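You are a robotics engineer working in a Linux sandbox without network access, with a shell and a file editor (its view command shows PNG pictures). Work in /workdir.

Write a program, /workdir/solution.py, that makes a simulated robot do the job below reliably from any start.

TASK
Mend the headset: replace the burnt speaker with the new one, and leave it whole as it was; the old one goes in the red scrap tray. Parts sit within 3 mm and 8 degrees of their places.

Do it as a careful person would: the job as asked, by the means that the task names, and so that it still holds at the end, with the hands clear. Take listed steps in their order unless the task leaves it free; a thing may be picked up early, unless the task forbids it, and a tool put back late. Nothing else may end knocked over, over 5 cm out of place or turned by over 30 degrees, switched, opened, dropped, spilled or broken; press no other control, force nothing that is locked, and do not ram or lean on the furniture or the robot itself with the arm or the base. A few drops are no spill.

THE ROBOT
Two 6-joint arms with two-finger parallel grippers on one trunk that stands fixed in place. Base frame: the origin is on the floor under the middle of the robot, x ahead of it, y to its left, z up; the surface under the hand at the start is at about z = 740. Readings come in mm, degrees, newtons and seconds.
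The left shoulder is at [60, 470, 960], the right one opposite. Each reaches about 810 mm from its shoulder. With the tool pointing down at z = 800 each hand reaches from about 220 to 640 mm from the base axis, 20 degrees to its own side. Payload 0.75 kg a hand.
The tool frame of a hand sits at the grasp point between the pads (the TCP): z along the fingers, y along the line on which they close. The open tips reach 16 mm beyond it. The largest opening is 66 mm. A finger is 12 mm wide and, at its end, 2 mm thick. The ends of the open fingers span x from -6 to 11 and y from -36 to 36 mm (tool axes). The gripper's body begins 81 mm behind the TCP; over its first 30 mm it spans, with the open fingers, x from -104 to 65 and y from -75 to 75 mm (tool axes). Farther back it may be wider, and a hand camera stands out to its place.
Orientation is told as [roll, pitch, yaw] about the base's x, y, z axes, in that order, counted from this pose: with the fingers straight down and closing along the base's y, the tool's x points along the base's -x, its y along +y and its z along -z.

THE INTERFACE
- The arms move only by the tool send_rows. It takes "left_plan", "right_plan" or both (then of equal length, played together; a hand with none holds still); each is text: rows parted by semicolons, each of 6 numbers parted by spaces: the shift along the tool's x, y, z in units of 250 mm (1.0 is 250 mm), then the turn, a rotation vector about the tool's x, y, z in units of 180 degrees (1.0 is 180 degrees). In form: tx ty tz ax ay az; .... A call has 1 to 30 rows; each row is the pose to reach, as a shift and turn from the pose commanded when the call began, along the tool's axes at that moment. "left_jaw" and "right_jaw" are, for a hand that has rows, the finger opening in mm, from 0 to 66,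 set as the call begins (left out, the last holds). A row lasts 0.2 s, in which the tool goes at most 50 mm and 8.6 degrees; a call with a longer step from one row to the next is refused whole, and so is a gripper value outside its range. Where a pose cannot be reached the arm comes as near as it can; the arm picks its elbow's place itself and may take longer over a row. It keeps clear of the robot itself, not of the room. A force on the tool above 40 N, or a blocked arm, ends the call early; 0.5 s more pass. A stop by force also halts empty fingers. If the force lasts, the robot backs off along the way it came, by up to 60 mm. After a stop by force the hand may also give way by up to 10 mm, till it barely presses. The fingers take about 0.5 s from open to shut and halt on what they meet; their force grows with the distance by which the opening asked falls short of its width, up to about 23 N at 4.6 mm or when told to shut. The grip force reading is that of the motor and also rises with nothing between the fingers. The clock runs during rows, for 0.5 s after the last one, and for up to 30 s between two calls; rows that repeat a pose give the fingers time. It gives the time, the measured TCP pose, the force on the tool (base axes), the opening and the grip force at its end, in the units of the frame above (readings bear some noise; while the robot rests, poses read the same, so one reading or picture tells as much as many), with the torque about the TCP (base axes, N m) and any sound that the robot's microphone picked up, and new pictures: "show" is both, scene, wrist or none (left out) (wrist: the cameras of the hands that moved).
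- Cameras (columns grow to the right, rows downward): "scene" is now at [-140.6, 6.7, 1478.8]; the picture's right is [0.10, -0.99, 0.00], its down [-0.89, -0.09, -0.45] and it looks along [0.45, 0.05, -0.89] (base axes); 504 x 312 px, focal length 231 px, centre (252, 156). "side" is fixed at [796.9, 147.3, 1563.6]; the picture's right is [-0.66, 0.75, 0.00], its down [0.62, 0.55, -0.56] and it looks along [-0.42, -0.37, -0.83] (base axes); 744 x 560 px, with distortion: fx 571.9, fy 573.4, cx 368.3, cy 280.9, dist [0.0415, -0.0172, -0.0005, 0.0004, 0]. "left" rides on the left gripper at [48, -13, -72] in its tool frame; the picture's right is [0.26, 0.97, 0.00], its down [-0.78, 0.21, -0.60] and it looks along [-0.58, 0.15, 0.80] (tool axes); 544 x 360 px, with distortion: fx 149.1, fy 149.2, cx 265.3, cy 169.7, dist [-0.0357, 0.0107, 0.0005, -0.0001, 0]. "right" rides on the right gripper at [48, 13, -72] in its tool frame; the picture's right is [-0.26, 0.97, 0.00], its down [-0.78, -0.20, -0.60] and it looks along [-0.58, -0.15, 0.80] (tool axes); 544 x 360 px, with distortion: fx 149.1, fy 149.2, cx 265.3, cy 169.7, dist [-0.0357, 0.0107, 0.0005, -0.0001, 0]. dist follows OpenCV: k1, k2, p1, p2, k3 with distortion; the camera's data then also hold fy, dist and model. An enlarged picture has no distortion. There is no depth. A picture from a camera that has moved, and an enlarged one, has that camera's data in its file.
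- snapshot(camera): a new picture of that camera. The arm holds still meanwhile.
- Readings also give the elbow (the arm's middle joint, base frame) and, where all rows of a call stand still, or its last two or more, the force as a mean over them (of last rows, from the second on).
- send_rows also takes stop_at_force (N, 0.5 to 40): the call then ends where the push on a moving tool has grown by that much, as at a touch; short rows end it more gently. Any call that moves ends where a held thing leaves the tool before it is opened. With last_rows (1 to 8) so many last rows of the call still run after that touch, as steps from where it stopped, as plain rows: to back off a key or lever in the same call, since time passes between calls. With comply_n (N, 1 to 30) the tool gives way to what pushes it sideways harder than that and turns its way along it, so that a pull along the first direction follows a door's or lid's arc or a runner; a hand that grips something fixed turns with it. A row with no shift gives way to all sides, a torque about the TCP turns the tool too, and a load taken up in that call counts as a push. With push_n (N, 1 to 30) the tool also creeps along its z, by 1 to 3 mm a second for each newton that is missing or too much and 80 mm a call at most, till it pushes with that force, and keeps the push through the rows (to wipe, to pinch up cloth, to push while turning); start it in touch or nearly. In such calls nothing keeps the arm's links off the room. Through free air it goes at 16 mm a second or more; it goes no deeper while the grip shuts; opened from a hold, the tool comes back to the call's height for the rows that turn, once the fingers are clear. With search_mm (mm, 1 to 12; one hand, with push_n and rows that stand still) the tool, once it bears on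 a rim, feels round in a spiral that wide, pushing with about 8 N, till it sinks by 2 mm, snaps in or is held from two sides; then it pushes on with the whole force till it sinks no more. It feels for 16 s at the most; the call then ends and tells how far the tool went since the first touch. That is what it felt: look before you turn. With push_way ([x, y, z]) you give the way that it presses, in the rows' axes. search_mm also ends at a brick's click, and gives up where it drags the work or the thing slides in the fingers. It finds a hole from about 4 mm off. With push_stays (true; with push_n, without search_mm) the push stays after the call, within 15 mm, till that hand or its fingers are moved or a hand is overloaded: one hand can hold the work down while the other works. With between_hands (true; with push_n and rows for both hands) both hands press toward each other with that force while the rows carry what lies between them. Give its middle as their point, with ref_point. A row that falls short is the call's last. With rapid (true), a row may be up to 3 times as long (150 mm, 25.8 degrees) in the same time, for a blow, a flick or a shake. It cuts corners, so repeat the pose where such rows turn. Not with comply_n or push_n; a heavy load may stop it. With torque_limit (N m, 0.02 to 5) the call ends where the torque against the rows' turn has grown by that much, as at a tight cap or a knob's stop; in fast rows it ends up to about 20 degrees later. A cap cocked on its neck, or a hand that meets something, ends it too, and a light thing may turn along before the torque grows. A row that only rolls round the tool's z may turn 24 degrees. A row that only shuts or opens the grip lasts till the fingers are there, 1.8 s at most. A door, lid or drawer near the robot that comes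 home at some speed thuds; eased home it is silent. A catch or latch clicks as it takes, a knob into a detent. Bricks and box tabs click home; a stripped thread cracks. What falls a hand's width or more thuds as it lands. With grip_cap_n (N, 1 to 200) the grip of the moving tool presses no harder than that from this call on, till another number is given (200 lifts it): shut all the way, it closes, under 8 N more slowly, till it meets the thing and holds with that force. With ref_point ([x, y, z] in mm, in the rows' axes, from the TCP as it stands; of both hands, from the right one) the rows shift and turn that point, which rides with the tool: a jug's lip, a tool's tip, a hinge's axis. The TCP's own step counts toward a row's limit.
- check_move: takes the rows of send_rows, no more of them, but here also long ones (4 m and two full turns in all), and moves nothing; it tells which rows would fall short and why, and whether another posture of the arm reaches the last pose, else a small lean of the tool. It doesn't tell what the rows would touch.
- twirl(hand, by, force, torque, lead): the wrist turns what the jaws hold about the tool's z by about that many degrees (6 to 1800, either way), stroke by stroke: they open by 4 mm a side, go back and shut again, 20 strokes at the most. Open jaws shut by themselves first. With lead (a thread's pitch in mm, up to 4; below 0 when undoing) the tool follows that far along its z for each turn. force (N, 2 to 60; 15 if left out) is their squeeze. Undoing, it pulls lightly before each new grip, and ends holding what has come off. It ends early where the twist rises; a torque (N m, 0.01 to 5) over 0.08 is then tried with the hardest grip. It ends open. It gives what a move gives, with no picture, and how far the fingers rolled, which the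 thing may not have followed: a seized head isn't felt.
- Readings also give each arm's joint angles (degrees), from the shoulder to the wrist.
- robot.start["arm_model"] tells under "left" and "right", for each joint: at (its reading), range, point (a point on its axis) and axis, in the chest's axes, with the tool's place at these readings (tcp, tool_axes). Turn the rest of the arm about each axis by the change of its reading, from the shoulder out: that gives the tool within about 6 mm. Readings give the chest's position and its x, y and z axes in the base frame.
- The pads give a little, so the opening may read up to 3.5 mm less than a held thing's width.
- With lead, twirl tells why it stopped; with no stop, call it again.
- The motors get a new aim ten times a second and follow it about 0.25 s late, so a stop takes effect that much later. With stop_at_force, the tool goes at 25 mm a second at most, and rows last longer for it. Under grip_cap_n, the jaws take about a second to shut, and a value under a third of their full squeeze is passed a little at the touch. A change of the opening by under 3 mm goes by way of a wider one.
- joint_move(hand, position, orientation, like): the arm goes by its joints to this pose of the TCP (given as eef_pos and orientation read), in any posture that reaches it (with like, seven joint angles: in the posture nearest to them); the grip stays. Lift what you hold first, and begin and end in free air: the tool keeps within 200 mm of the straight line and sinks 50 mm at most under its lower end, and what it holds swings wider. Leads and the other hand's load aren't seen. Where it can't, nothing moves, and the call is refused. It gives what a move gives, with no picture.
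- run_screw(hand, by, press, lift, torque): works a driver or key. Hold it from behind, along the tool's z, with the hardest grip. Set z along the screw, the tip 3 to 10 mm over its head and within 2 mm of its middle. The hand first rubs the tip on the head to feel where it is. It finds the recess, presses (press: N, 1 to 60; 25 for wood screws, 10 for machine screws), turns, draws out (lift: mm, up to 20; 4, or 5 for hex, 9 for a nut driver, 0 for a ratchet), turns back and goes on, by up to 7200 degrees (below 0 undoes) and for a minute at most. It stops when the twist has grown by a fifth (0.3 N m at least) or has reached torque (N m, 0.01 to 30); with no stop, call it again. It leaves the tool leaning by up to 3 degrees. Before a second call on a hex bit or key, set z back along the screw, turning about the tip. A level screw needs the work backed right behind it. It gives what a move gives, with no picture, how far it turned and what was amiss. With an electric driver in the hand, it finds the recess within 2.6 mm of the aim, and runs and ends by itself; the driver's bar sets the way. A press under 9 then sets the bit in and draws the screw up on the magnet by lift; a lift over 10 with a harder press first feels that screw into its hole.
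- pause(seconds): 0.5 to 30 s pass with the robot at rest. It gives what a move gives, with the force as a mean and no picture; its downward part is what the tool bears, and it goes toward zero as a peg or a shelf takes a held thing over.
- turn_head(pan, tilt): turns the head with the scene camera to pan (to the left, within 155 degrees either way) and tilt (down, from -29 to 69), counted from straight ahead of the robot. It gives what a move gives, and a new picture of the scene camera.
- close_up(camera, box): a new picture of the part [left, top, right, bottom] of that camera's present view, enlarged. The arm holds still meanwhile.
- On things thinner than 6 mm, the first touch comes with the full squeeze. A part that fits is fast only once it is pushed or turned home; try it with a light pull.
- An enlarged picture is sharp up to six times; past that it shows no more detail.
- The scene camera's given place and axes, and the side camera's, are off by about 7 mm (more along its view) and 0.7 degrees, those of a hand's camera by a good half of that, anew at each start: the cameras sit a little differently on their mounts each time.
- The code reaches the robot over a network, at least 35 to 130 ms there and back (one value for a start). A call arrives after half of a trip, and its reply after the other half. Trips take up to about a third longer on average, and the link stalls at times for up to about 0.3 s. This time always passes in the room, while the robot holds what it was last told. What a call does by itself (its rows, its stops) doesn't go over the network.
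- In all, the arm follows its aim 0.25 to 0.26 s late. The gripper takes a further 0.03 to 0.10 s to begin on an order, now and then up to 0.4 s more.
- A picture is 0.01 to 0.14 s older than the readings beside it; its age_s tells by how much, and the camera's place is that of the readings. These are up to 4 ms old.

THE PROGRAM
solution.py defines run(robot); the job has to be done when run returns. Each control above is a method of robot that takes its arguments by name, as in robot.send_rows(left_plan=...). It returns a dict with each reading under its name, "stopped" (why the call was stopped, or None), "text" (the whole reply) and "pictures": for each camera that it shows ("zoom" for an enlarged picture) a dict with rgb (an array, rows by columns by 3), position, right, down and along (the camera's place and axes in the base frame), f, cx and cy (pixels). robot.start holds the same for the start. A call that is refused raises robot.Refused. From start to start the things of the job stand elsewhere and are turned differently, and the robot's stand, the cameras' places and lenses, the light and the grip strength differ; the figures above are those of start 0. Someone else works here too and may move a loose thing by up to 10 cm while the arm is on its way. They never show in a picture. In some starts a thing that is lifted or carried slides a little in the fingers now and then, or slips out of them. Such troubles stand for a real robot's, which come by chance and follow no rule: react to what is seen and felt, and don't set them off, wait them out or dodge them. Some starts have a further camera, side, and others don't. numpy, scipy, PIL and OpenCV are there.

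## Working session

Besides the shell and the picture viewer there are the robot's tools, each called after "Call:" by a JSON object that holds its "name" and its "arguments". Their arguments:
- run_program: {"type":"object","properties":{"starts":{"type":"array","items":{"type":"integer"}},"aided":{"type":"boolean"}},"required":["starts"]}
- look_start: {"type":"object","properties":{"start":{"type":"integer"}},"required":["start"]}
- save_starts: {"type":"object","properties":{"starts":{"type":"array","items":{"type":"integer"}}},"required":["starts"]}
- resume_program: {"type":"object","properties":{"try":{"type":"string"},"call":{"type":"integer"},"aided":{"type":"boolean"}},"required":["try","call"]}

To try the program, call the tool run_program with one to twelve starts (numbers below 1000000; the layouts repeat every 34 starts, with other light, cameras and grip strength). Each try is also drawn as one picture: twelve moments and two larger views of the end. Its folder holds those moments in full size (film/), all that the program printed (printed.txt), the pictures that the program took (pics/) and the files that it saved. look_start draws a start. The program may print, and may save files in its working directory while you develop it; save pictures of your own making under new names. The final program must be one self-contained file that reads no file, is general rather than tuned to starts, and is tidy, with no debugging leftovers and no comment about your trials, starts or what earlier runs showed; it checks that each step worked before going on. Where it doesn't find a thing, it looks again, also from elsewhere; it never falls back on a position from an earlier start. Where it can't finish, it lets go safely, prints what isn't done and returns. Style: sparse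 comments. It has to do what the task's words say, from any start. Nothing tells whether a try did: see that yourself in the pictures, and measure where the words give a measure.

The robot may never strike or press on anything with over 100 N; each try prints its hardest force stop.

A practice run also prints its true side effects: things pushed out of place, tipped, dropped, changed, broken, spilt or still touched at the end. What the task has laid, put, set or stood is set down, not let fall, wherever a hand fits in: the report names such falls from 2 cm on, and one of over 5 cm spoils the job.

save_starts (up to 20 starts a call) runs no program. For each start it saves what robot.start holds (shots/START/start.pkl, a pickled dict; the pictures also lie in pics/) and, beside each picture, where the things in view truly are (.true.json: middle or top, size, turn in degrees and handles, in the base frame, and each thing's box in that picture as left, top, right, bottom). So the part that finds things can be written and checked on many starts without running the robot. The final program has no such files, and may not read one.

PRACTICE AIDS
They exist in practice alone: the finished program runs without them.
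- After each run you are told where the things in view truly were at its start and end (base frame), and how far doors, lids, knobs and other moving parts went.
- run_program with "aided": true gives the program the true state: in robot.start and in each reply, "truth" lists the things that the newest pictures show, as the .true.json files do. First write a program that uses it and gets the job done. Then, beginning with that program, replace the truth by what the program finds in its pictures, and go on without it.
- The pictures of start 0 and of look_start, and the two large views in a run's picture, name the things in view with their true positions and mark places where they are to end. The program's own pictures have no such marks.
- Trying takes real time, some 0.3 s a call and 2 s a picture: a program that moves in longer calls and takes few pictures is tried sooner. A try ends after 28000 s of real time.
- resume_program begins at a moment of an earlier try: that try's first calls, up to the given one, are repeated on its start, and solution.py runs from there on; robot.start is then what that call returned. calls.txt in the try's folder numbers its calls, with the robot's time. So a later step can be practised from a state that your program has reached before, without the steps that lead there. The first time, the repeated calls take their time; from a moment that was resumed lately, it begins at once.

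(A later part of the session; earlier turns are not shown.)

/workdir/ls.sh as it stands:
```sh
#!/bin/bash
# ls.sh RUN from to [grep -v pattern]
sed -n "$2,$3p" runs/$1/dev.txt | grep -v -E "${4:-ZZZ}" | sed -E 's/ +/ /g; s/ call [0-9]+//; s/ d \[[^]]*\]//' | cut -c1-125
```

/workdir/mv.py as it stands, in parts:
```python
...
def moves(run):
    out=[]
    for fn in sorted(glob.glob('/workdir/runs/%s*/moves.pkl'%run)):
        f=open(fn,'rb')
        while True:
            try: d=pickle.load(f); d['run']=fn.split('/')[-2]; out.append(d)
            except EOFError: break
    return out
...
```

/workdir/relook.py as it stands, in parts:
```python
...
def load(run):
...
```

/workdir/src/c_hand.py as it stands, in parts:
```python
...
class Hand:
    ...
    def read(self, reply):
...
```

View /workdir/pics/m1.png

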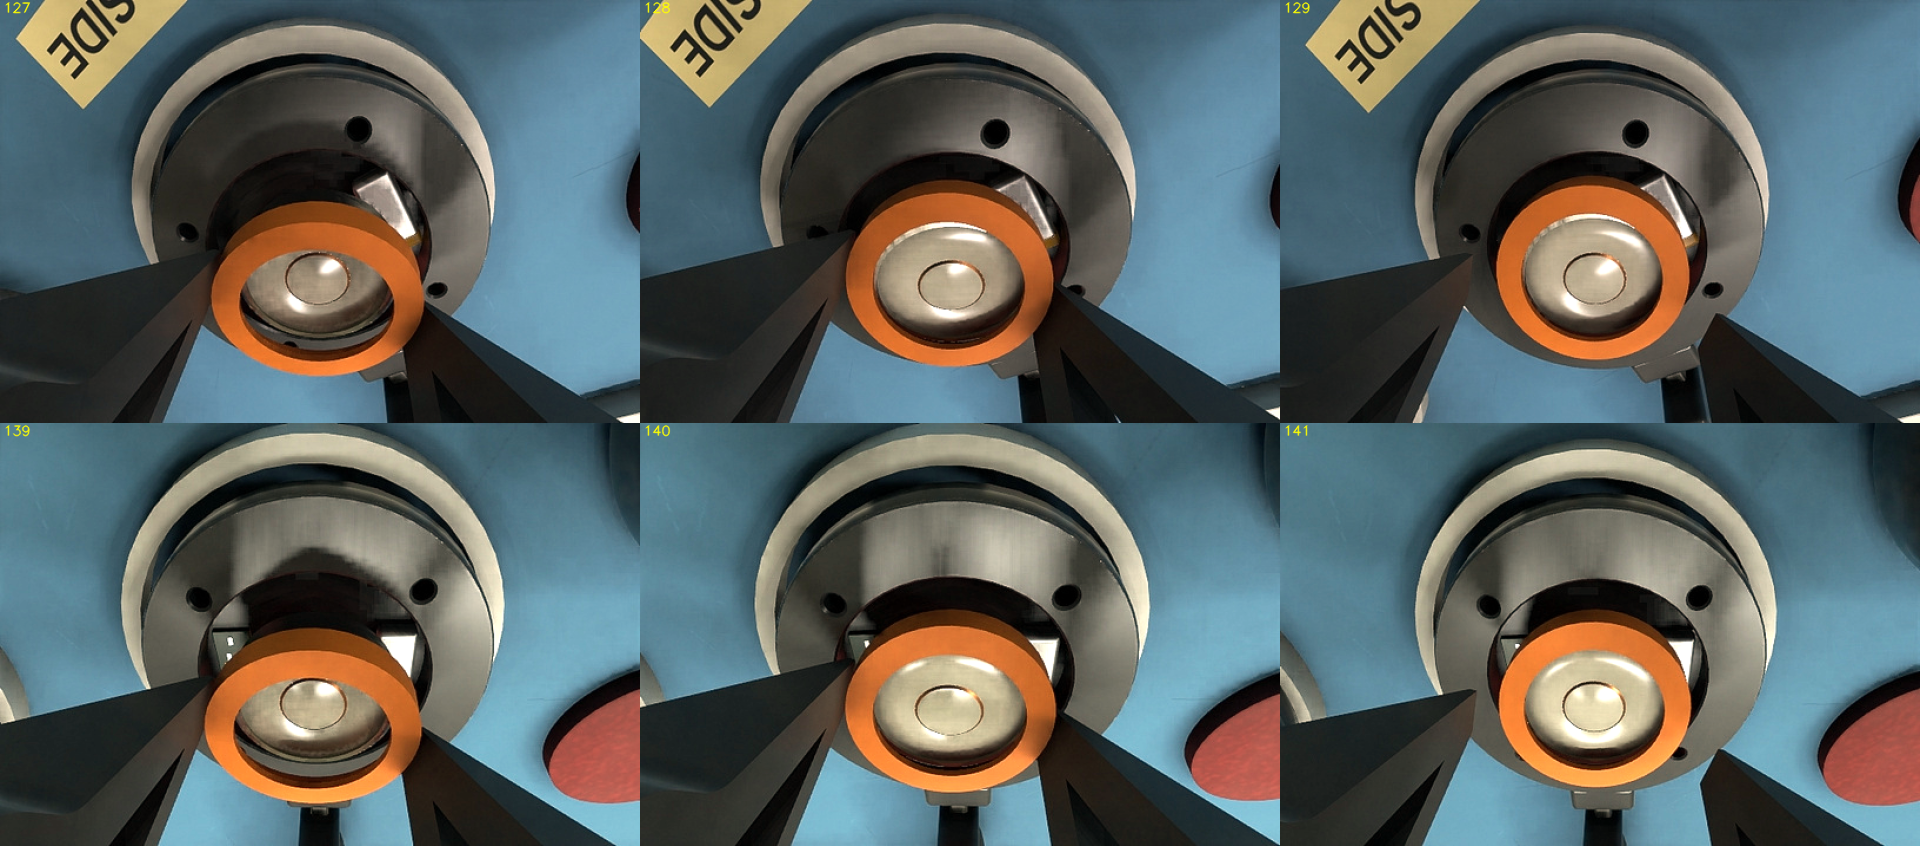

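```bash
cd /workdir; ./ls.sh 050_start142 1291 1335 "zoom|  fit"; echo; ./ls.sh 050_start136 1302 1362 "zoom|  fit"
```

```text
 687.1 === CARRY pin
 687.1 PICK ['pin']
 687.1 plan left cost 9.4 yaw -10 lean 25 off [-1.5 0.2 3.7] goal [-22.9 -21.0 773.6]
 689.3 l go [25.7 -25.1 806.2] miss [0.2 0.0 -1.0] 
 690.3 l go [89.3 54.3 806.2] miss [3.9 5.1 0.2] 
 691.3 l go [136.1 139.0 806.2] miss [3.2 4.7 0.9] 
 692.1 l go [136.1 139.0 799.9] miss [0.4 0.3 0.2] 
 693.5 grip 18 -> 17.4
 693.5 look #155 0.79 jump [1.4 -1.1 0.5]
 693.5 hole filled True
 693.5 measure True [133.4 137.0 764.5] t[-0.1 -1.0] y-0.2 TRUE [134 137 762] t0 y-123.0
 693.5 CLOSE_IN
 694.8 l go [137.6 139.6 797.5] miss [0.1 -0.7 0.9] 
 695.6 l go [135.0 138.6 788.5] miss [-0.2 0.1 -0.0] 
 695.6 hole filled True
 695.6 measure True [133.7 136.8 764.4] t[-0.1 -1.0] y-0.2 TRUE [134 137 762] t0 y-123.0
 696.8 l glide [-0.9 -1.0 -5.8] miss [0.6 0.3 1.3] at [134.2 138.0 783.8] 
 697.6 l glide [-2.0 -0.9 -6.3] miss [-0.0 -0.6 -0.1] at [132.1 136.5 777.4] 
 697.6 hole filled True
 697.6 measure True [133.5 136.7 764.6] t[-0.1 -1.0] y-0.2 TRUE [134 137 762] t0 y-123.0
 698.8 l glide [0.0 -0.0 -2.9] miss [-0.2 -0.1 -0.6] at [131.5 136.5 773.4] 
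 699.6 l glide [0.0 -0.0 -2.6] miss [-0.2 0.7 -0.5] at [131.2 137.2 770.4] 
 700.4 l glide [0.0 -0.0 -2.1] miss [0.5 -0.2 1.0] at [131.7 137.0 769.3] 
 701.1 l glide [0.0 -0.0 -1.2] miss [-0.4 0.1 -0.5] at [131.3 137.1 767.6] 
 701.1 lowered, short -0.7
 701.1 hole filled True
 701.1 measure True [133.4 136.7 764.4] t[0.0 -1.1] y-0.2 TRUE [134 137 762] t0 y-123.0
 702.6 !! stopped in row 1 (left hand): the force on the tool passed its limit at 40 N (the readings are from after the stop)
 702.6 grip 0 -> 7.5
 704.2 l go [130.6 136.1 771.5] miss [0.0 0.3 0.7] 
 705.0 l go [130.6 136.1 776.5] miss [0.7 -0.3 1.8] 
 705.8 l go [130.6 136.1 782.5] miss [1.6 -0.4 1.6] 
 705.8 INSERT
 706.6 l go [132.2 135.7 809.6] miss [-0.2 -0.8 0.3] 
 707.7 l go [67.1 46.9 809.6] miss [-4.2 -4.8 -0.7] 
 708.8 l go [-19.8 -21.4 809.6] miss [-6.6 -4.2 -0.8] 
 709.6 l go [-19.8 -21.4 809.5] miss [-1.0 -1.1 -0.7] 

 707.2 === CARRY pin
 707.2 PICK ['pin']
 707.2 plan right cost 68.3 yaw 40 lean 36 off [-1.2 -0.9 3.7] goal [-23.9 -21.3 772.7]
 708.8 l go [26.6 -26.4 850.0] miss [-0.3 -0.4 0.0] 
 711.4 l go [-135.8 504.1 930.0] miss [2.0 -0.9 7.2] 
 713.5 r go [8.6 -18.3 860.0] miss [-1.1 0.1 -0.8] 
 713.5 look #164 0.87 jump [0.1 0.1 -0.1]
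 715.0 r go [77.1 43.5 820.0] miss [-1.1 -1.7 -2.2] 
 716.2 r go [131.6 101.7 806.6] miss [-0.7 -2.0 -3.0] 
 717.0 r go [131.6 101.7 797.4] miss [0.3 -1.9 -2.5] 
 720.7 grip 18 -> 18.4
 720.7 look #165 0.78 jump [0.4 -1.2 0.1]
 720.7 hole filled True
 720.7 measure True [133.5 95.7 764.3] t[0.2 -0.4] y0.1 TRUE [134 97 762] t0 y-53.0
 720.7 CLOSE_IN
 722.0 r go [130.7 100.0 797.3] miss [-1.5 -1.4 -6.6] 
 722.9 r go [131.5 97.6 788.3] miss [0.6 -0.1 2.6] 
 722.9 hole filled True
 722.9 measure True [133.6 95.7 764.4] t[0.3 -0.4] y0.2 TRUE [134 97 762] t0 y-53.0
 724.1 r glide [-0.1 -1.3 -8.4] miss [-1.7 -0.0 -4.1] at [130.3 96.0 778.3] 
 724.9 r glide [2.1 -1.3 -0.9] miss [-0.5 -0.4 -0.2] at [131.9 94.3 777.2] 
 724.9 hole filled True
 724.9 measure True [133.8 95.7 764.0] t[0.3 -0.5] y0.2 TRUE [134 97 762] t0 y-53.0
 726.1 r glide [0.0 0.0 -3.0] miss [-1.0 -0.6 -1.7] at [131.2 93.5 772.0] 
 726.8 r glide [0.0 0.0 -2.1] miss [0.8 -0.2 1.0] at [132.0 93.3 770.9] 
 727.6 r glide [0.0 0.0 -3.2] miss [-0.4 -0.4 0.4] at [131.7 92.9 768.1] 
 727.6 lowered, short 0.4
 727.6 hole filled True
 727.6 measure True [133.9 95.9 764.0] t[0.3 -1.1] y0.4 TRUE [134 97 762] t0 y-53.0
 730.4 grip 0 -> 7.4
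 732.0 r go [132.1 94.2 772.2] miss [-0.8 -0.2 -3.7] 
 732.8 r go [132.1 94.2 777.2] miss [-2.1 -1.4 -7.7] 
 733.6 r go [132.1 94.2 783.2] miss [-2.8 -2.0 -13.7] 
 733.6 INSERT
 735.2 r go [129.4 92.2 810.3] miss [-4.6 -3.9 -39.5] 
 736.4 !! stopped (right hand): the force on the tool passed its limit at 40 N (the readings are from after the stop); the co
 736.4 r go [49.4 46.7 810.3] miss [63.1 32.9 -34.2] 
 736.4 raised Lost 
 737.9 grip 18 -> 18.1
 739.6 r go [116.1 77.9 835.0] miss [-0.6 -1.2 -2.1] 
 741.5 grip 66 -> 65.4
 741.5 LOCATE ['pin']
 742.9 r go [43.5 -19.1 835.0] miss [0.4 -0.8 -0.2] 
 742.9 look #170 0.69 jump [3.5 0.4 6.8]
 742.9 hole filled True
 742.9 measure True [128.6 89.3 768.6] t[0.5 -3.6] y0.2 TRUE [121 86 762] t0 y-46.0
 742.9 standing True rack
 742.9 PICK ['pin']
 742.9 plan right cost 32.7 yaw 41 lean 31 off [-1.4 -1.0 3.6] goal [-23.9 -21.3 772.7]
 745.2 r go [125.2 93.4 806.1] miss [-2.1 -0.3 -1.7] 
 746.0 r go [125.2 93.4 801.9] miss [-0.4 0.7 1.1] 
```

```bash
cd /workdir; grep -n -E "CARRY|plan |refused|REFUSED" runs/050_start136/dev.txt | sed -E 's/ +/ /g; s/ call [0-9]+//' | grep -v -E "ear pad|screen" | cut -c1-170 | awk '/REFUSED/{c++; if(c>2) next} {print}' | sed -n '3,40p'; ./ls.sh 050_start136 1400 1500 "zoom|fit HELD|hole f" | cut -c1-110 | tail -62
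```

```text
123: 76.3 === CARRY pin
125: 76.3 plan right cost 27.7 yaw 40 lean 27 off [2.3 2.0 3.7] goal [134.4 56.3 763.3]
229: 130.2 === CARRY pin
231: 130.2 plan left cost 1.7 yaw -50 lean 24 off [-0.0 -0.0 3.7] goal [133.8 175.6 765.0]
293: 175.8 plan left cost 1.7 yaw -50 lean 23 off [0.0 -0.1 3.7] goal [133.8 175.6 765.0]
373: 214.8 === CARRY pin
375: 214.8 plan right cost 51.9 yaw 9 lean 36 off [-1.5 -0.3 3.7] goal [134.8 97.3 764.2]
467: 265.2 === CARRY pin
469: 265.2 plan left cost 33.3 yaw -50 lean 32 off [1.9 -2.4 3.7] goal [133.1 136.2 764.5]
526: 303.4 plan left cost 45.2 yaw -50 lean 31 off [1.9 -2.4 3.7] goal [133.1 136.2 764.5]
668: 370.8 === CARRY plate
670: 370.8 plan right cost 0.9 yaw 40 lean 4 off [0.0 -0.0 0.2] goal [-61.0 -268.0 757.0]
717: 407.2 === CARRY gasket
719: 407.2 plan right cost 0.4 yaw 50 lean 4 off [-0.0 0.0 -1.3] goal [-81.0 -78.0 754.5]
765: 438.9 === CARRY burnt speaker
767: 438.9 plan right cost 0.1 yaw 30 lean 4 off [0.0 0.0 1.4] goal [56.0 -246.0 762.0]
819: 473.2 === CARRY new speaker
821: 473.2 plan right cost 2.8 yaw -180 lean -29 off [-1.0 0.0 1.4] goal [-0.3 0.4 773.1]
834: 481.5 REFUSED joint_move it found no way there; nothing moved
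836: 482.6 REFUSED joint_move it found no way there; nothing moved
885: 506.3 plan right cost 0.7 yaw 10 lean 13 off [-0.2 -0.1 1.4] goal [-0.3 0.4 773.1]
893: 512.1 plan right cost 1.3 yaw 0 lean 27 off [-0.5 0.0 1.1] goal [-0.3 0.4 773.1]
957: 546.7 === CARRY gasket
959: 546.7 plan right cost 0.4 yaw 50 lean 5 off [0.0 0.0 -1.3] goal [-0.5 0.4 779.1]
1033: 582.4 === CARRY gasket
1035: 582.4 plan right cost 0.9 yaw 50 lean 14 off [0.2 0.1 -1.2] goal [-0.7 -0.6 778.7]
1106: 615.2 === CARRY plate
1108: 615.2 plan right cost 0.8 yaw 30 lean 4 off [0.0 0.0 0.2] goal [-0.6 -0.7 778.0]
1196: 657.1 === CARRY pin
1198: 657.1 plan left cost 27.6 yaw -50 lean 33 off [2.8 -3.4 3.8] goal [21.7 -25.1 773.7]
1302: 707.2 === CARRY pin
1304: 707.2 plan right cost 68.3 yaw 40 lean 36 off [-1.2 -0.9 3.7] goal [-23.9 -21.3 772.7]
1360: 742.9 plan right cost 32.7 yaw 41 lean 31 off [-1.4 -1.0 3.6] goal [-23.9 -21.3 772.7]
 770.4 r go [-24.4 -17.6 798.8] miss [-0.0 1.3 2.6] 
 770.4 held [0.9 0.1 2.2] up 26 [-24.5 -16.1 798.7] t[1.0 0.4] y-20.3 TRUE [-35 -14 795] t1 y-55.0
 770.4 fit PLATE [-0.6 2.4 776.1] t[0.8 -0.3] y-0.0 q0.14
 770.4 fit PLATE [0.7 -0.5 772.1] t[0.4 1.6] y3.9 q0.18
 771.8 r glide [0.6 -3.5 -8.4] miss [0.8 2.2 3.5] at [-23.2 -17.6 796.3] 
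 772.6 r glide [-0.8 -4.0 -8.5] miss [2.6 5.2 7.7] at [-21.5 -16.4 795.5] 
 772.6 held [0.8 -0.2 1.7] up 28 [-21.5 -16.6 793.6] t[-0.4 0.2] y-19.5 TRUE [-33 -14 790] t9 y-55.0
 772.6 fit PLATE [-1.5 1.4 776.9] t[0.5 -0.5] y-0.1 q0.13
 772.6 fit PLATE [1.9 -5.4 772.6] t[-0.9 -2.5] y3.0 q0.20
 774.1 r go [-24.3 -14.2 807.2] miss [0.6 1.1 4.2] 
 775.0 r go [-24.2 -17.3 798.2] miss [-0.4 1.0 1.6] 
 775.0 held [1.0 -0.1 1.3] up 29 [-25.0 -16.4 797.5] t[1.9 0.9] y-19.5 TRUE [-37 -14 794] t9 y-55.0
 775.0 fit PLATE [-1.4 0.6 775.7] t[1.0 -0.4] y-0.1 q0.13
 775.0 fit PLATE [-5.5 0.1 769.8] t[1.2 -1.9] y0.4 q0.16
 776.4 r glide [1.2 -3.3 -7.1] miss [0.2 1.8 3.2] at [-23.4 -17.8 795.2] 
 777.2 r glide [-0.2 -3.6 -8.2] miss [2.7 4.3 7.2] at [-20.9 -17.1 794.2] 
 777.2 held [1.8 -0.1 0.0] up 41 [-22.3 -17.6 792.9] t[-1.5 10.8] y-18.8 TRUE [-34 -15 790] t20 y-55.0
 777.2 fit PLATE [-0.8 2.3 777.2] t[0.8 -0.6] y-0.3 q0.14
 777.2 fit PLATE [3.2 1.0 774.3] t[0.6 -1.6] y-1.0 q0.15
 779.4 r go [-22.9 -13.7 806.6] miss [0.3 1.2 3.7] 
 780.2 r go [-22.9 -16.9 797.6] miss [0.1 0.5 1.5] 
 780.2 held [2.2 -0.0 -0.6] up 44 [-24.9 -16.9 797.6] t[-0.3 2.9] y-19.1 TRUE [-36 -15 794] t10 y-54.0
 780.2 fit PLATE [-0.7 0.6 776.4] t[1.0 -0.4] y0.3 q0.17
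 780.2 fit PLATE [3.7 -4.9 774.3] t[0.9 -0.3] y0.7 q0.17
 781.7 r glide [1.5 -2.4 -7.3] miss [-0.4 1.9 3.4] at [-21.9 -16.8 794.7] 
 782.6 r glide [0.4 -3.7 -8.4] miss [2.4 4.9 7.1] at [-19.1 -15.5 793.5] 
 782.6 held [2.4 -0.1 -1.7] up 59 [-21.8 -16.3 792.6] t[-4.5 14.9] y-18.3 TRUE [-34 -15 790] t22 y-54.0
 782.6 fit PLATE [-1.5 0.4 776.4] t[1.4 -0.4] y-0.3 q0.16
 782.6 fit PLATE [1.8 -4.9 774.1] t[0.2 -1.0] y2.7 q0.20
 784.2 r go [-18.9 -12.2 805.4] miss [0.5 1.0 3.9] 
 785.2 r go [-18.9 -15.4 796.4] miss [0.0 0.8 0.6] 
 785.2 held [2.3 -0.1 -1.9] up 61 [-22.0 -15.8 796.1] t[-4.2 17.2] y-18.3 TRUE [-34 -14 793] t22 y-54.0
 785.2 fit PLATE [-0.8 1.2 776.4] t[0.9 -0.5] y0.1 q0.16
 785.2 fit PLATE [3.6 -5.0 774.5] t[0.8 -0.8] y1.5 q0.19
 786.6 r glide [0.8 -3.0 -6.2] miss [-0.7 1.6 3.1] at [-19.1 -15.9 793.2] 
 787.6 r glide [0.7 -3.4 -8.0] miss [2.1 4.6 6.2] at [-16.3 -14.8 791.3] 
 787.6 held [2.5 -0.0 -4.2] up 77 [-20.7 -16.6 792.5] t[-9.1 30.8] y-17.2 TRUE [-32 -15 789] t34 y-55.0
 787.6 fit PLATE [-1.2 0.9 776.8] t[1.2 -0.5] y-0.0 q0.16
 787.6 fit PLATE [2.7 -4.5 774.5] t[-0.3 -0.1] y3.0 q0.23
 789.1 r go [-14.9 -10.9 802.7] miss [1.2 1.0 2.6] 
 790.1 r go [-14.8 -14.0 793.7] miss [-0.5 0.4 0.2] 
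 790.1 held [2.5 -0.0 -4.5] up 79 [-20.1 -15.8 794.8] t[-9.7 33.4] y-17.1 TRUE [-32 -14 791] t35 y-55.0
 790.1 fit PLATE [-0.6 1.1 776.5] t[0.7 -0.6] y0.2 q0.15
 790.1 fit PLATE [4.1 -4.6 773.8] t[0.4 -0.3] y4.3 q0.22
 791.6 r glide [1.4 -2.1 -6.1] miss [0.4 2.2 3.8] at [-13.8 -13.8 791.0] 
 792.5 r glide [-0.4 -4.0 -8.7] miss [2.2 4.8 6.7] at [-12.0 -13.0 789.0] 
 792.5 held [2.4 -0.0 -5.8] up 89 [-17.4 -15.5 790.9] t[-13.4 40.7] y-15.6 TRUE [-29 -14 787] t46 y-57.0
 792.5 fit PLATE [-1.8 3.2 776.2] t[0.4 -0.5] y0.5 q0.15
 792.5 fit PLATE [4.3 -4.2 773.9] t[0.6 -0.0] y3.6 q0.25
 794.0 r glide [0.0 0.0 -2.8] miss [0.5 0.4 2.8] at [-11.6 -12.6 788.7] 
 794.8 r glide [-3.4 -1.9 -2.8] miss [3.6 1.9 2.5] at [-11.5 -12.6 788.4] LOADED
 795.6 r glide [-1.5 -0.8 -2.8] miss [1.5 0.8 2.7] at [-11.6 -12.7 788.4] LOADED
 795.6 lowered, short 22.0
 797.6 r go [-11.6 -12.7 798.1] miss [1.0 0.2 2.2] 
 799.3 r go [-11.6 -12.7 818.1] miss [0.6 0.9 3.0] 
 799.3 held [2.4 -0.0 -6.4] up 92 [-16.9 -14.3 823.6] t[-14.7 44.0] y-15.4 TRUE [-28 -12 819] t48 y-58.0
 799.3 fit PLATE [-1.9 -0.2 776.5] t[1.8 -0.8] y-0.0 q0.17
 799.3 fit PLATE [3.8 -3.7 776.5] t[1.5 0.6] y-0.1 q0.23
 799.3 CLOSE_IN
 800.9 r go [-12.3 -9.5 799.7] miss [-0.0 -0.8 -0.5] 
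 801.9 r go [-12.2 -12.7 790.7] miss [0.2 1.0 -0.6] 
 801.9 held [2.6 0.0 -6.6] up 92 [-18.6 -15.3 792.1] t[-16.3 45.0] y-15.7 TRUE [-30 -13 788] t50 y-58.0
```

```bash
cd /workdir; ./ls.sh 050_start146 1844 1868 "go |zoom" | cut -c1-120; echo; ./ls.sh 050_start147 1811 1836 "go |zoom"| cut -c1-120; echo; ./ls.sh 050_start147 280 300 "zoom"| cut -c1-120; echo;  ./ls.sh 050_start145 1645 1662 "zoom"| cut -c1-120; python3 - <<'EOF'
import pickle,glob,numpy as np
out=[]
for f in glob.glob('/workdir/runs/050_*/moves.pkl')+glob.glob('/workdir/runs/046_*/moves.pkl'):
    M=[]
    with open(f,'rb') as g:
        while True:
            try: M.append(pickle.load(g))
            except EOFError: break
    for m,n in zip(M,M[1:]):
        if m['go'] and m['go'][2] is True and m['go'][0] is not None and n['go'] is not m['go'] and not (n['go'][0] is not None and np.allclose(n['go'][0],m['go'][0])):
            out.append(((m['J']@(m['q']-m['go'][0]))[2],f.split('/')[-2],round(m['t'])))
out.sort(); print(len(out),[(round(a,1),b,c) for a,b,c in out[:12]])
EOF
```

```text
 947.9 === CARRY dust screen
 947.9 PICK ['dust screen']
 947.9 plan left cost 2.1 yaw -70 lean 12 off [-0.0 0.0 -1.1] goal [0.8 0.3 780.4]
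 952.5 grip 66 -> 65.7
 952.5 look #232 0.82 jump [1.5 0.6 -0.1]
 952.5 match SCREEN [39.7 101.6 756.0] t[0.4 0.4] y0.0 q0.00
 952.5 measure False [39.7 101.6 756.0] t[0.4 0.4] y0.0 TRUE [79 46 755] t0 y-90.0
 952.5 raised Lost 
 956.3 grip 66 -> 65.7
 956.3 LOCATE ['dust screen']
 957.6 look #234 0.91 jump [0.3 1.3 0.9]
 957.6 search [80 44 756]1.00 [81 44 755]1.00 [148 62 747]0.69 [147 96 747]0.50
 957.6 match SCREEN [79.6 45.9 757.0] t[0.2 0.0] y0.0 q0.99
 957.6 hunt ('SCREEN', '[79.6 45.9 757.0] t[0.2 0.0] y0.0 TRUE [79 46 755] t0 y-90.0')
 957.6 PICK ['dust screen']
 957.6 plan left cost 3.1 yaw -70 lean 16 off [-0.0 0.0 -0.8] goal [0.8 0.3 780.4]
 960.6 look #236 0.71 jump [-0.4 -0.6 0.1]

 912.0 === CARRY ear pad
 912.0 PICK ['ear pad']
 912.0 plan right cost 1.3 yaw 40 lean 8 off [23.2 -27.6 2.6] goal [-0.4 -1.0 784.0]
 917.8 grip 32 -> 31.8
 917.8 look #241 1.00 jump [-0.1 2.5 1.5]
 917.8 match PAD [72.3 -232.0 766.4] t[-2.7 0.3] y-0.0 q0.06
 917.8 measure False [77.7 -229.1 764.7] t[-0.4 0.3] y-0.0 TRUE [34 -235 764] t0 y-91.0
 917.8 raised Lost 
 921.5 grip 66 -> 65.8
 921.5 LOCATE ['ear pad']
 922.6 look #243 0.92 jump [-0.6 0.8 -0.1]
 922.6 search [34 -236 765]0.78 [-7 -105 765]0.42 [-1 -136 760]0.37 [128 -368 759]0.36
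 922.6 match PAD [34.1 -235.8 765.1] t[1.6 -4.0] y-0.0 q0.58
 922.6 hunt ('PAD', '[34.1 -235.8 765.1] t[1.6 -4.0] y-0.0 TRUE [34 -235 764] t0 y-91.0')
 922.6 PICK ['ear pad']
 922.6 plan right cost 1.4 yaw 20 lean 8 off [12.2 -33.9 2.2] goal [-0.4 -1.0 784.0]

 159.0 lowered, short -0.1
 159.0 fit PLATE [-1.2 -0.2 776.6] t[0.7 -0.3] y0.0 q0.98
 159.0 fit PIN[1:2] [-24.9 22.9 773.6] t[0.8 -0.5] y0.0 q0.98
 159.0 measure True [-24.9 22.9 773.6] t[0.7 -0.3] y0.0 TRUE [-23 24 772] t1 y-90.0
 161.6 grip 0 -> 7.6
 161.6 work 1 11
 162.3 l go [-23.5 21.6 778.9] miss [-0.0 0.0 -1.0] f-1.0 F[1 -2 -3]
 163.1 l go [-23.5 21.6 779.7] miss [-0.2 -0.4 0.1] f-2.0 F[-0 -2 -3]
 163.9 l go [-23.5 21.6 781.6] miss [-0.5 -0.8 -1.1] f-1.9 F[0 -1 -4]
 164.7 l go [-23.5 21.6 782.3] miss [-0.3 -0.6 -0.6] f-3.0 F[1 -2 -4]
 165.4 l go [-23.5 21.6 783.5] miss [-0.6 -0.5 0.0] f-3.6 F[0 -0 -7]
 166.2 l go [-23.5 21.6 785.3] miss [-0.7 -0.5 -1.4] f-3.6 F[1 -3 -6]
 166.9 l go [-23.5 21.6 785.7] miss [-0.4 -0.9 -1.7] f-5.0 F[0 -1 -7]
 167.7 l go [-23.5 21.6 785.8] miss [-0.4 -1.0 -1.3] f-6.7 F[1 -2 -7]
 168.5 l go [-23.5 21.6 786.3] miss [-0.4 -1.1 0.5] f-8.0 F[1 -3 -8]
 169.3 l go [-23.5 21.6 788.6] miss [-0.2 -1.3 -0.6] f-7.4 F[1 0 -7]
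 170.0 !! heard: pop
 170.0 l go [-23.5 21.6 789.8] miss [5.0 -8.5 16.9] f-8.0 F[0 -1 -2]
 170.0 raised Lost 
 170.0 raised Lost 

 854.9 l go [16.4 156.1 794.1] miss [0.0 0.5 0.6] 
 855.6 l glide [-2.0 -0.8 -6.6] miss [0.0 -0.3 0.5] at [14.4 155.5 788.6] 
 856.5 l glide [-1.7 0.0 -5.5] miss [-0.3 -0.1 0.1] at [12.4 155.3 783.2] 
 857.2 l glide [0.0 -0.0 -2.9] miss [-0.0 -0.0 -0.8] at [12.4 155.3 779.6] 
 858.0 l glide [0.0 -0.0 -2.7] miss [0.3 -0.1 0.1] at [12.7 155.2 777.0] 
 858.8 l glide [0.0 -0.0 -2.7] miss [-0.3 0.1 0.1] at [12.4 155.3 774.4] 
 859.6 l glide [0.0 -0.0 -2.7] miss [0.1 -0.2 -0.1] at [12.5 155.1 771.6] 
 860.4 l glide [0.0 -0.0 -2.6] miss [0.2 -0.0 0.1] at [12.7 155.1 769.1] 
 860.4 lowered, short 0.1
 863.0 grip 0 -> 14.8
 864.6 l go [12.7 154.8 776.4] miss [1.3 -0.4 2.0] 
 864.6 INSERT
 865.5 l go [14.0 154.4 814.2] miss [0.4 -1.3 2.2] 
 866.6 !! stopped (left hand): the held thing left the tool; the commanded pose is now the measured one 
 866.6 l go [18.8 35.9 822.5] miss [7.4 91.5 -0.3] 
 866.6 raised Lost 
 868.2 grip 32 -> 32.1
 869.8 l go [24.5 127.2 835.0] miss [-0.2 -0.1 1.1] 
2449 [(np.float64(-39.5), '050_start136', 735), (np.float64(-13.7), '050_start136', 734), (np.float64(-7.8), '046_start11', 878), (np.float64(-7.8), '050_start147', 705), (np.float64(-7.7), '050_start136', 733), (np.float64(-7.5), '050_start155', 811), (np.float64(-7.0), '050_start145', 656), (np.float64(-6.8), '046_start27', 832), (np.float64(-6.7), '050_start150', 1091), (np.float64(-6.5), '050_start147', 858), (np.float64(-6.2), '050_start142', 789), (np.float64(-6.1), '050_start136', 762)]
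```

```bash
cd /workdir; cat > unseen.py <<'EOF'
import glob,re,collections,sys
C=collections.defaultdict(lambda:[0,0]); bad=collections.defaultdict(list)
for f in sorted(sum([glob.glob('runs/%s_*/dev.txt'%r) for r in sys.argv[1:]],[])):
    L=open(f).read().split('\n'); part=None; ins=False
    for i,l in enumerate(L):
        if 'CARRY' in l: part=l.split('CARRY')[1].split('call')[0].strip(); ins=False
        if 'INSERT' in l: ins=True; n=0
        if 'PICK' in l or 'SET_DOWN' in l or 'PRESS' in l or 'lowered' in l: ins=False
        if ins and ' held [' in l:
            j=i+1; q=[]
            while ' fit ' in L[j]: q.append((L[j].split()[2],float(L[j].split('q')[-1]))); j+=1
            ok=any(x>(.6 if a=='CRADLE' else .5) for a,x in q); key=(part,q[0][0] if q else '',min(n,2)); n+=1
            C[key][0]+=1; C[key][1]+=not ok
            if not ok: bad[key].append(f.split('/')[1][4:].replace('start','')+':%d(%.2f)'%(i+1,max(x for _,x in q)))
for k in sorted(C): print(k,C[k],' '.join(bad[k][:5]))
EOF
python3 unseen.py 050 046
```

```text
('dust screen', 'PLATE', 0) [19, 1] 150:2095(0.18)
('dust screen', 'PLATE', 1) [19, 1] 150:2103(0.18)
('dust screen', 'PLATE', 2) [53, 9] 150:2112(0.19) 150:2119(0.19) 150:2127(0.17) 150:2134(0.17) 150:2142(0.16)
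('ear pad', 'CRADLE', 0) [18, 0] 
('ear pad', 'CRADLE', 1) [18, 0] 
('ear pad', 'CRADLE', 2) [48, 0] 
('gasket', 'CUP', 0) [44, 0] 
('gasket', 'CUP', 1) [44, 0] 
('gasket', 'CUP', 2) [122, 0] 
('new speaker', 'CUP', 0) [23, 0] 
('new speaker', 'CUP', 1) [23, 0] 
('new speaker', 'CUP', 2) [57, 0] 
('pin', 'PLATE', 0) [74, 1] 136:1403(0.19)
('pin', 'PLATE', 1) [74, 1] 136:1412(0.18)
('pin', 'PLATE', 2) [253, 9] 136:1420(0.20) 136:1428(0.16) 136:1436(0.15) 136:1444(0.17) 136:1452(0.20)
('pin', 'RACK_TOP', 0) [92, 0] 
('pin', 'RACK_TOP', 1) [92, 0] 
('pin', 'RACK_TOP', 2) [294, 0] 
('plate', 'CRADLE', 0) [23, 0] 
('plate', 'CRADLE', 1) [23, 0] 
('plate', 'CRADLE', 2) [89, 0] 
```

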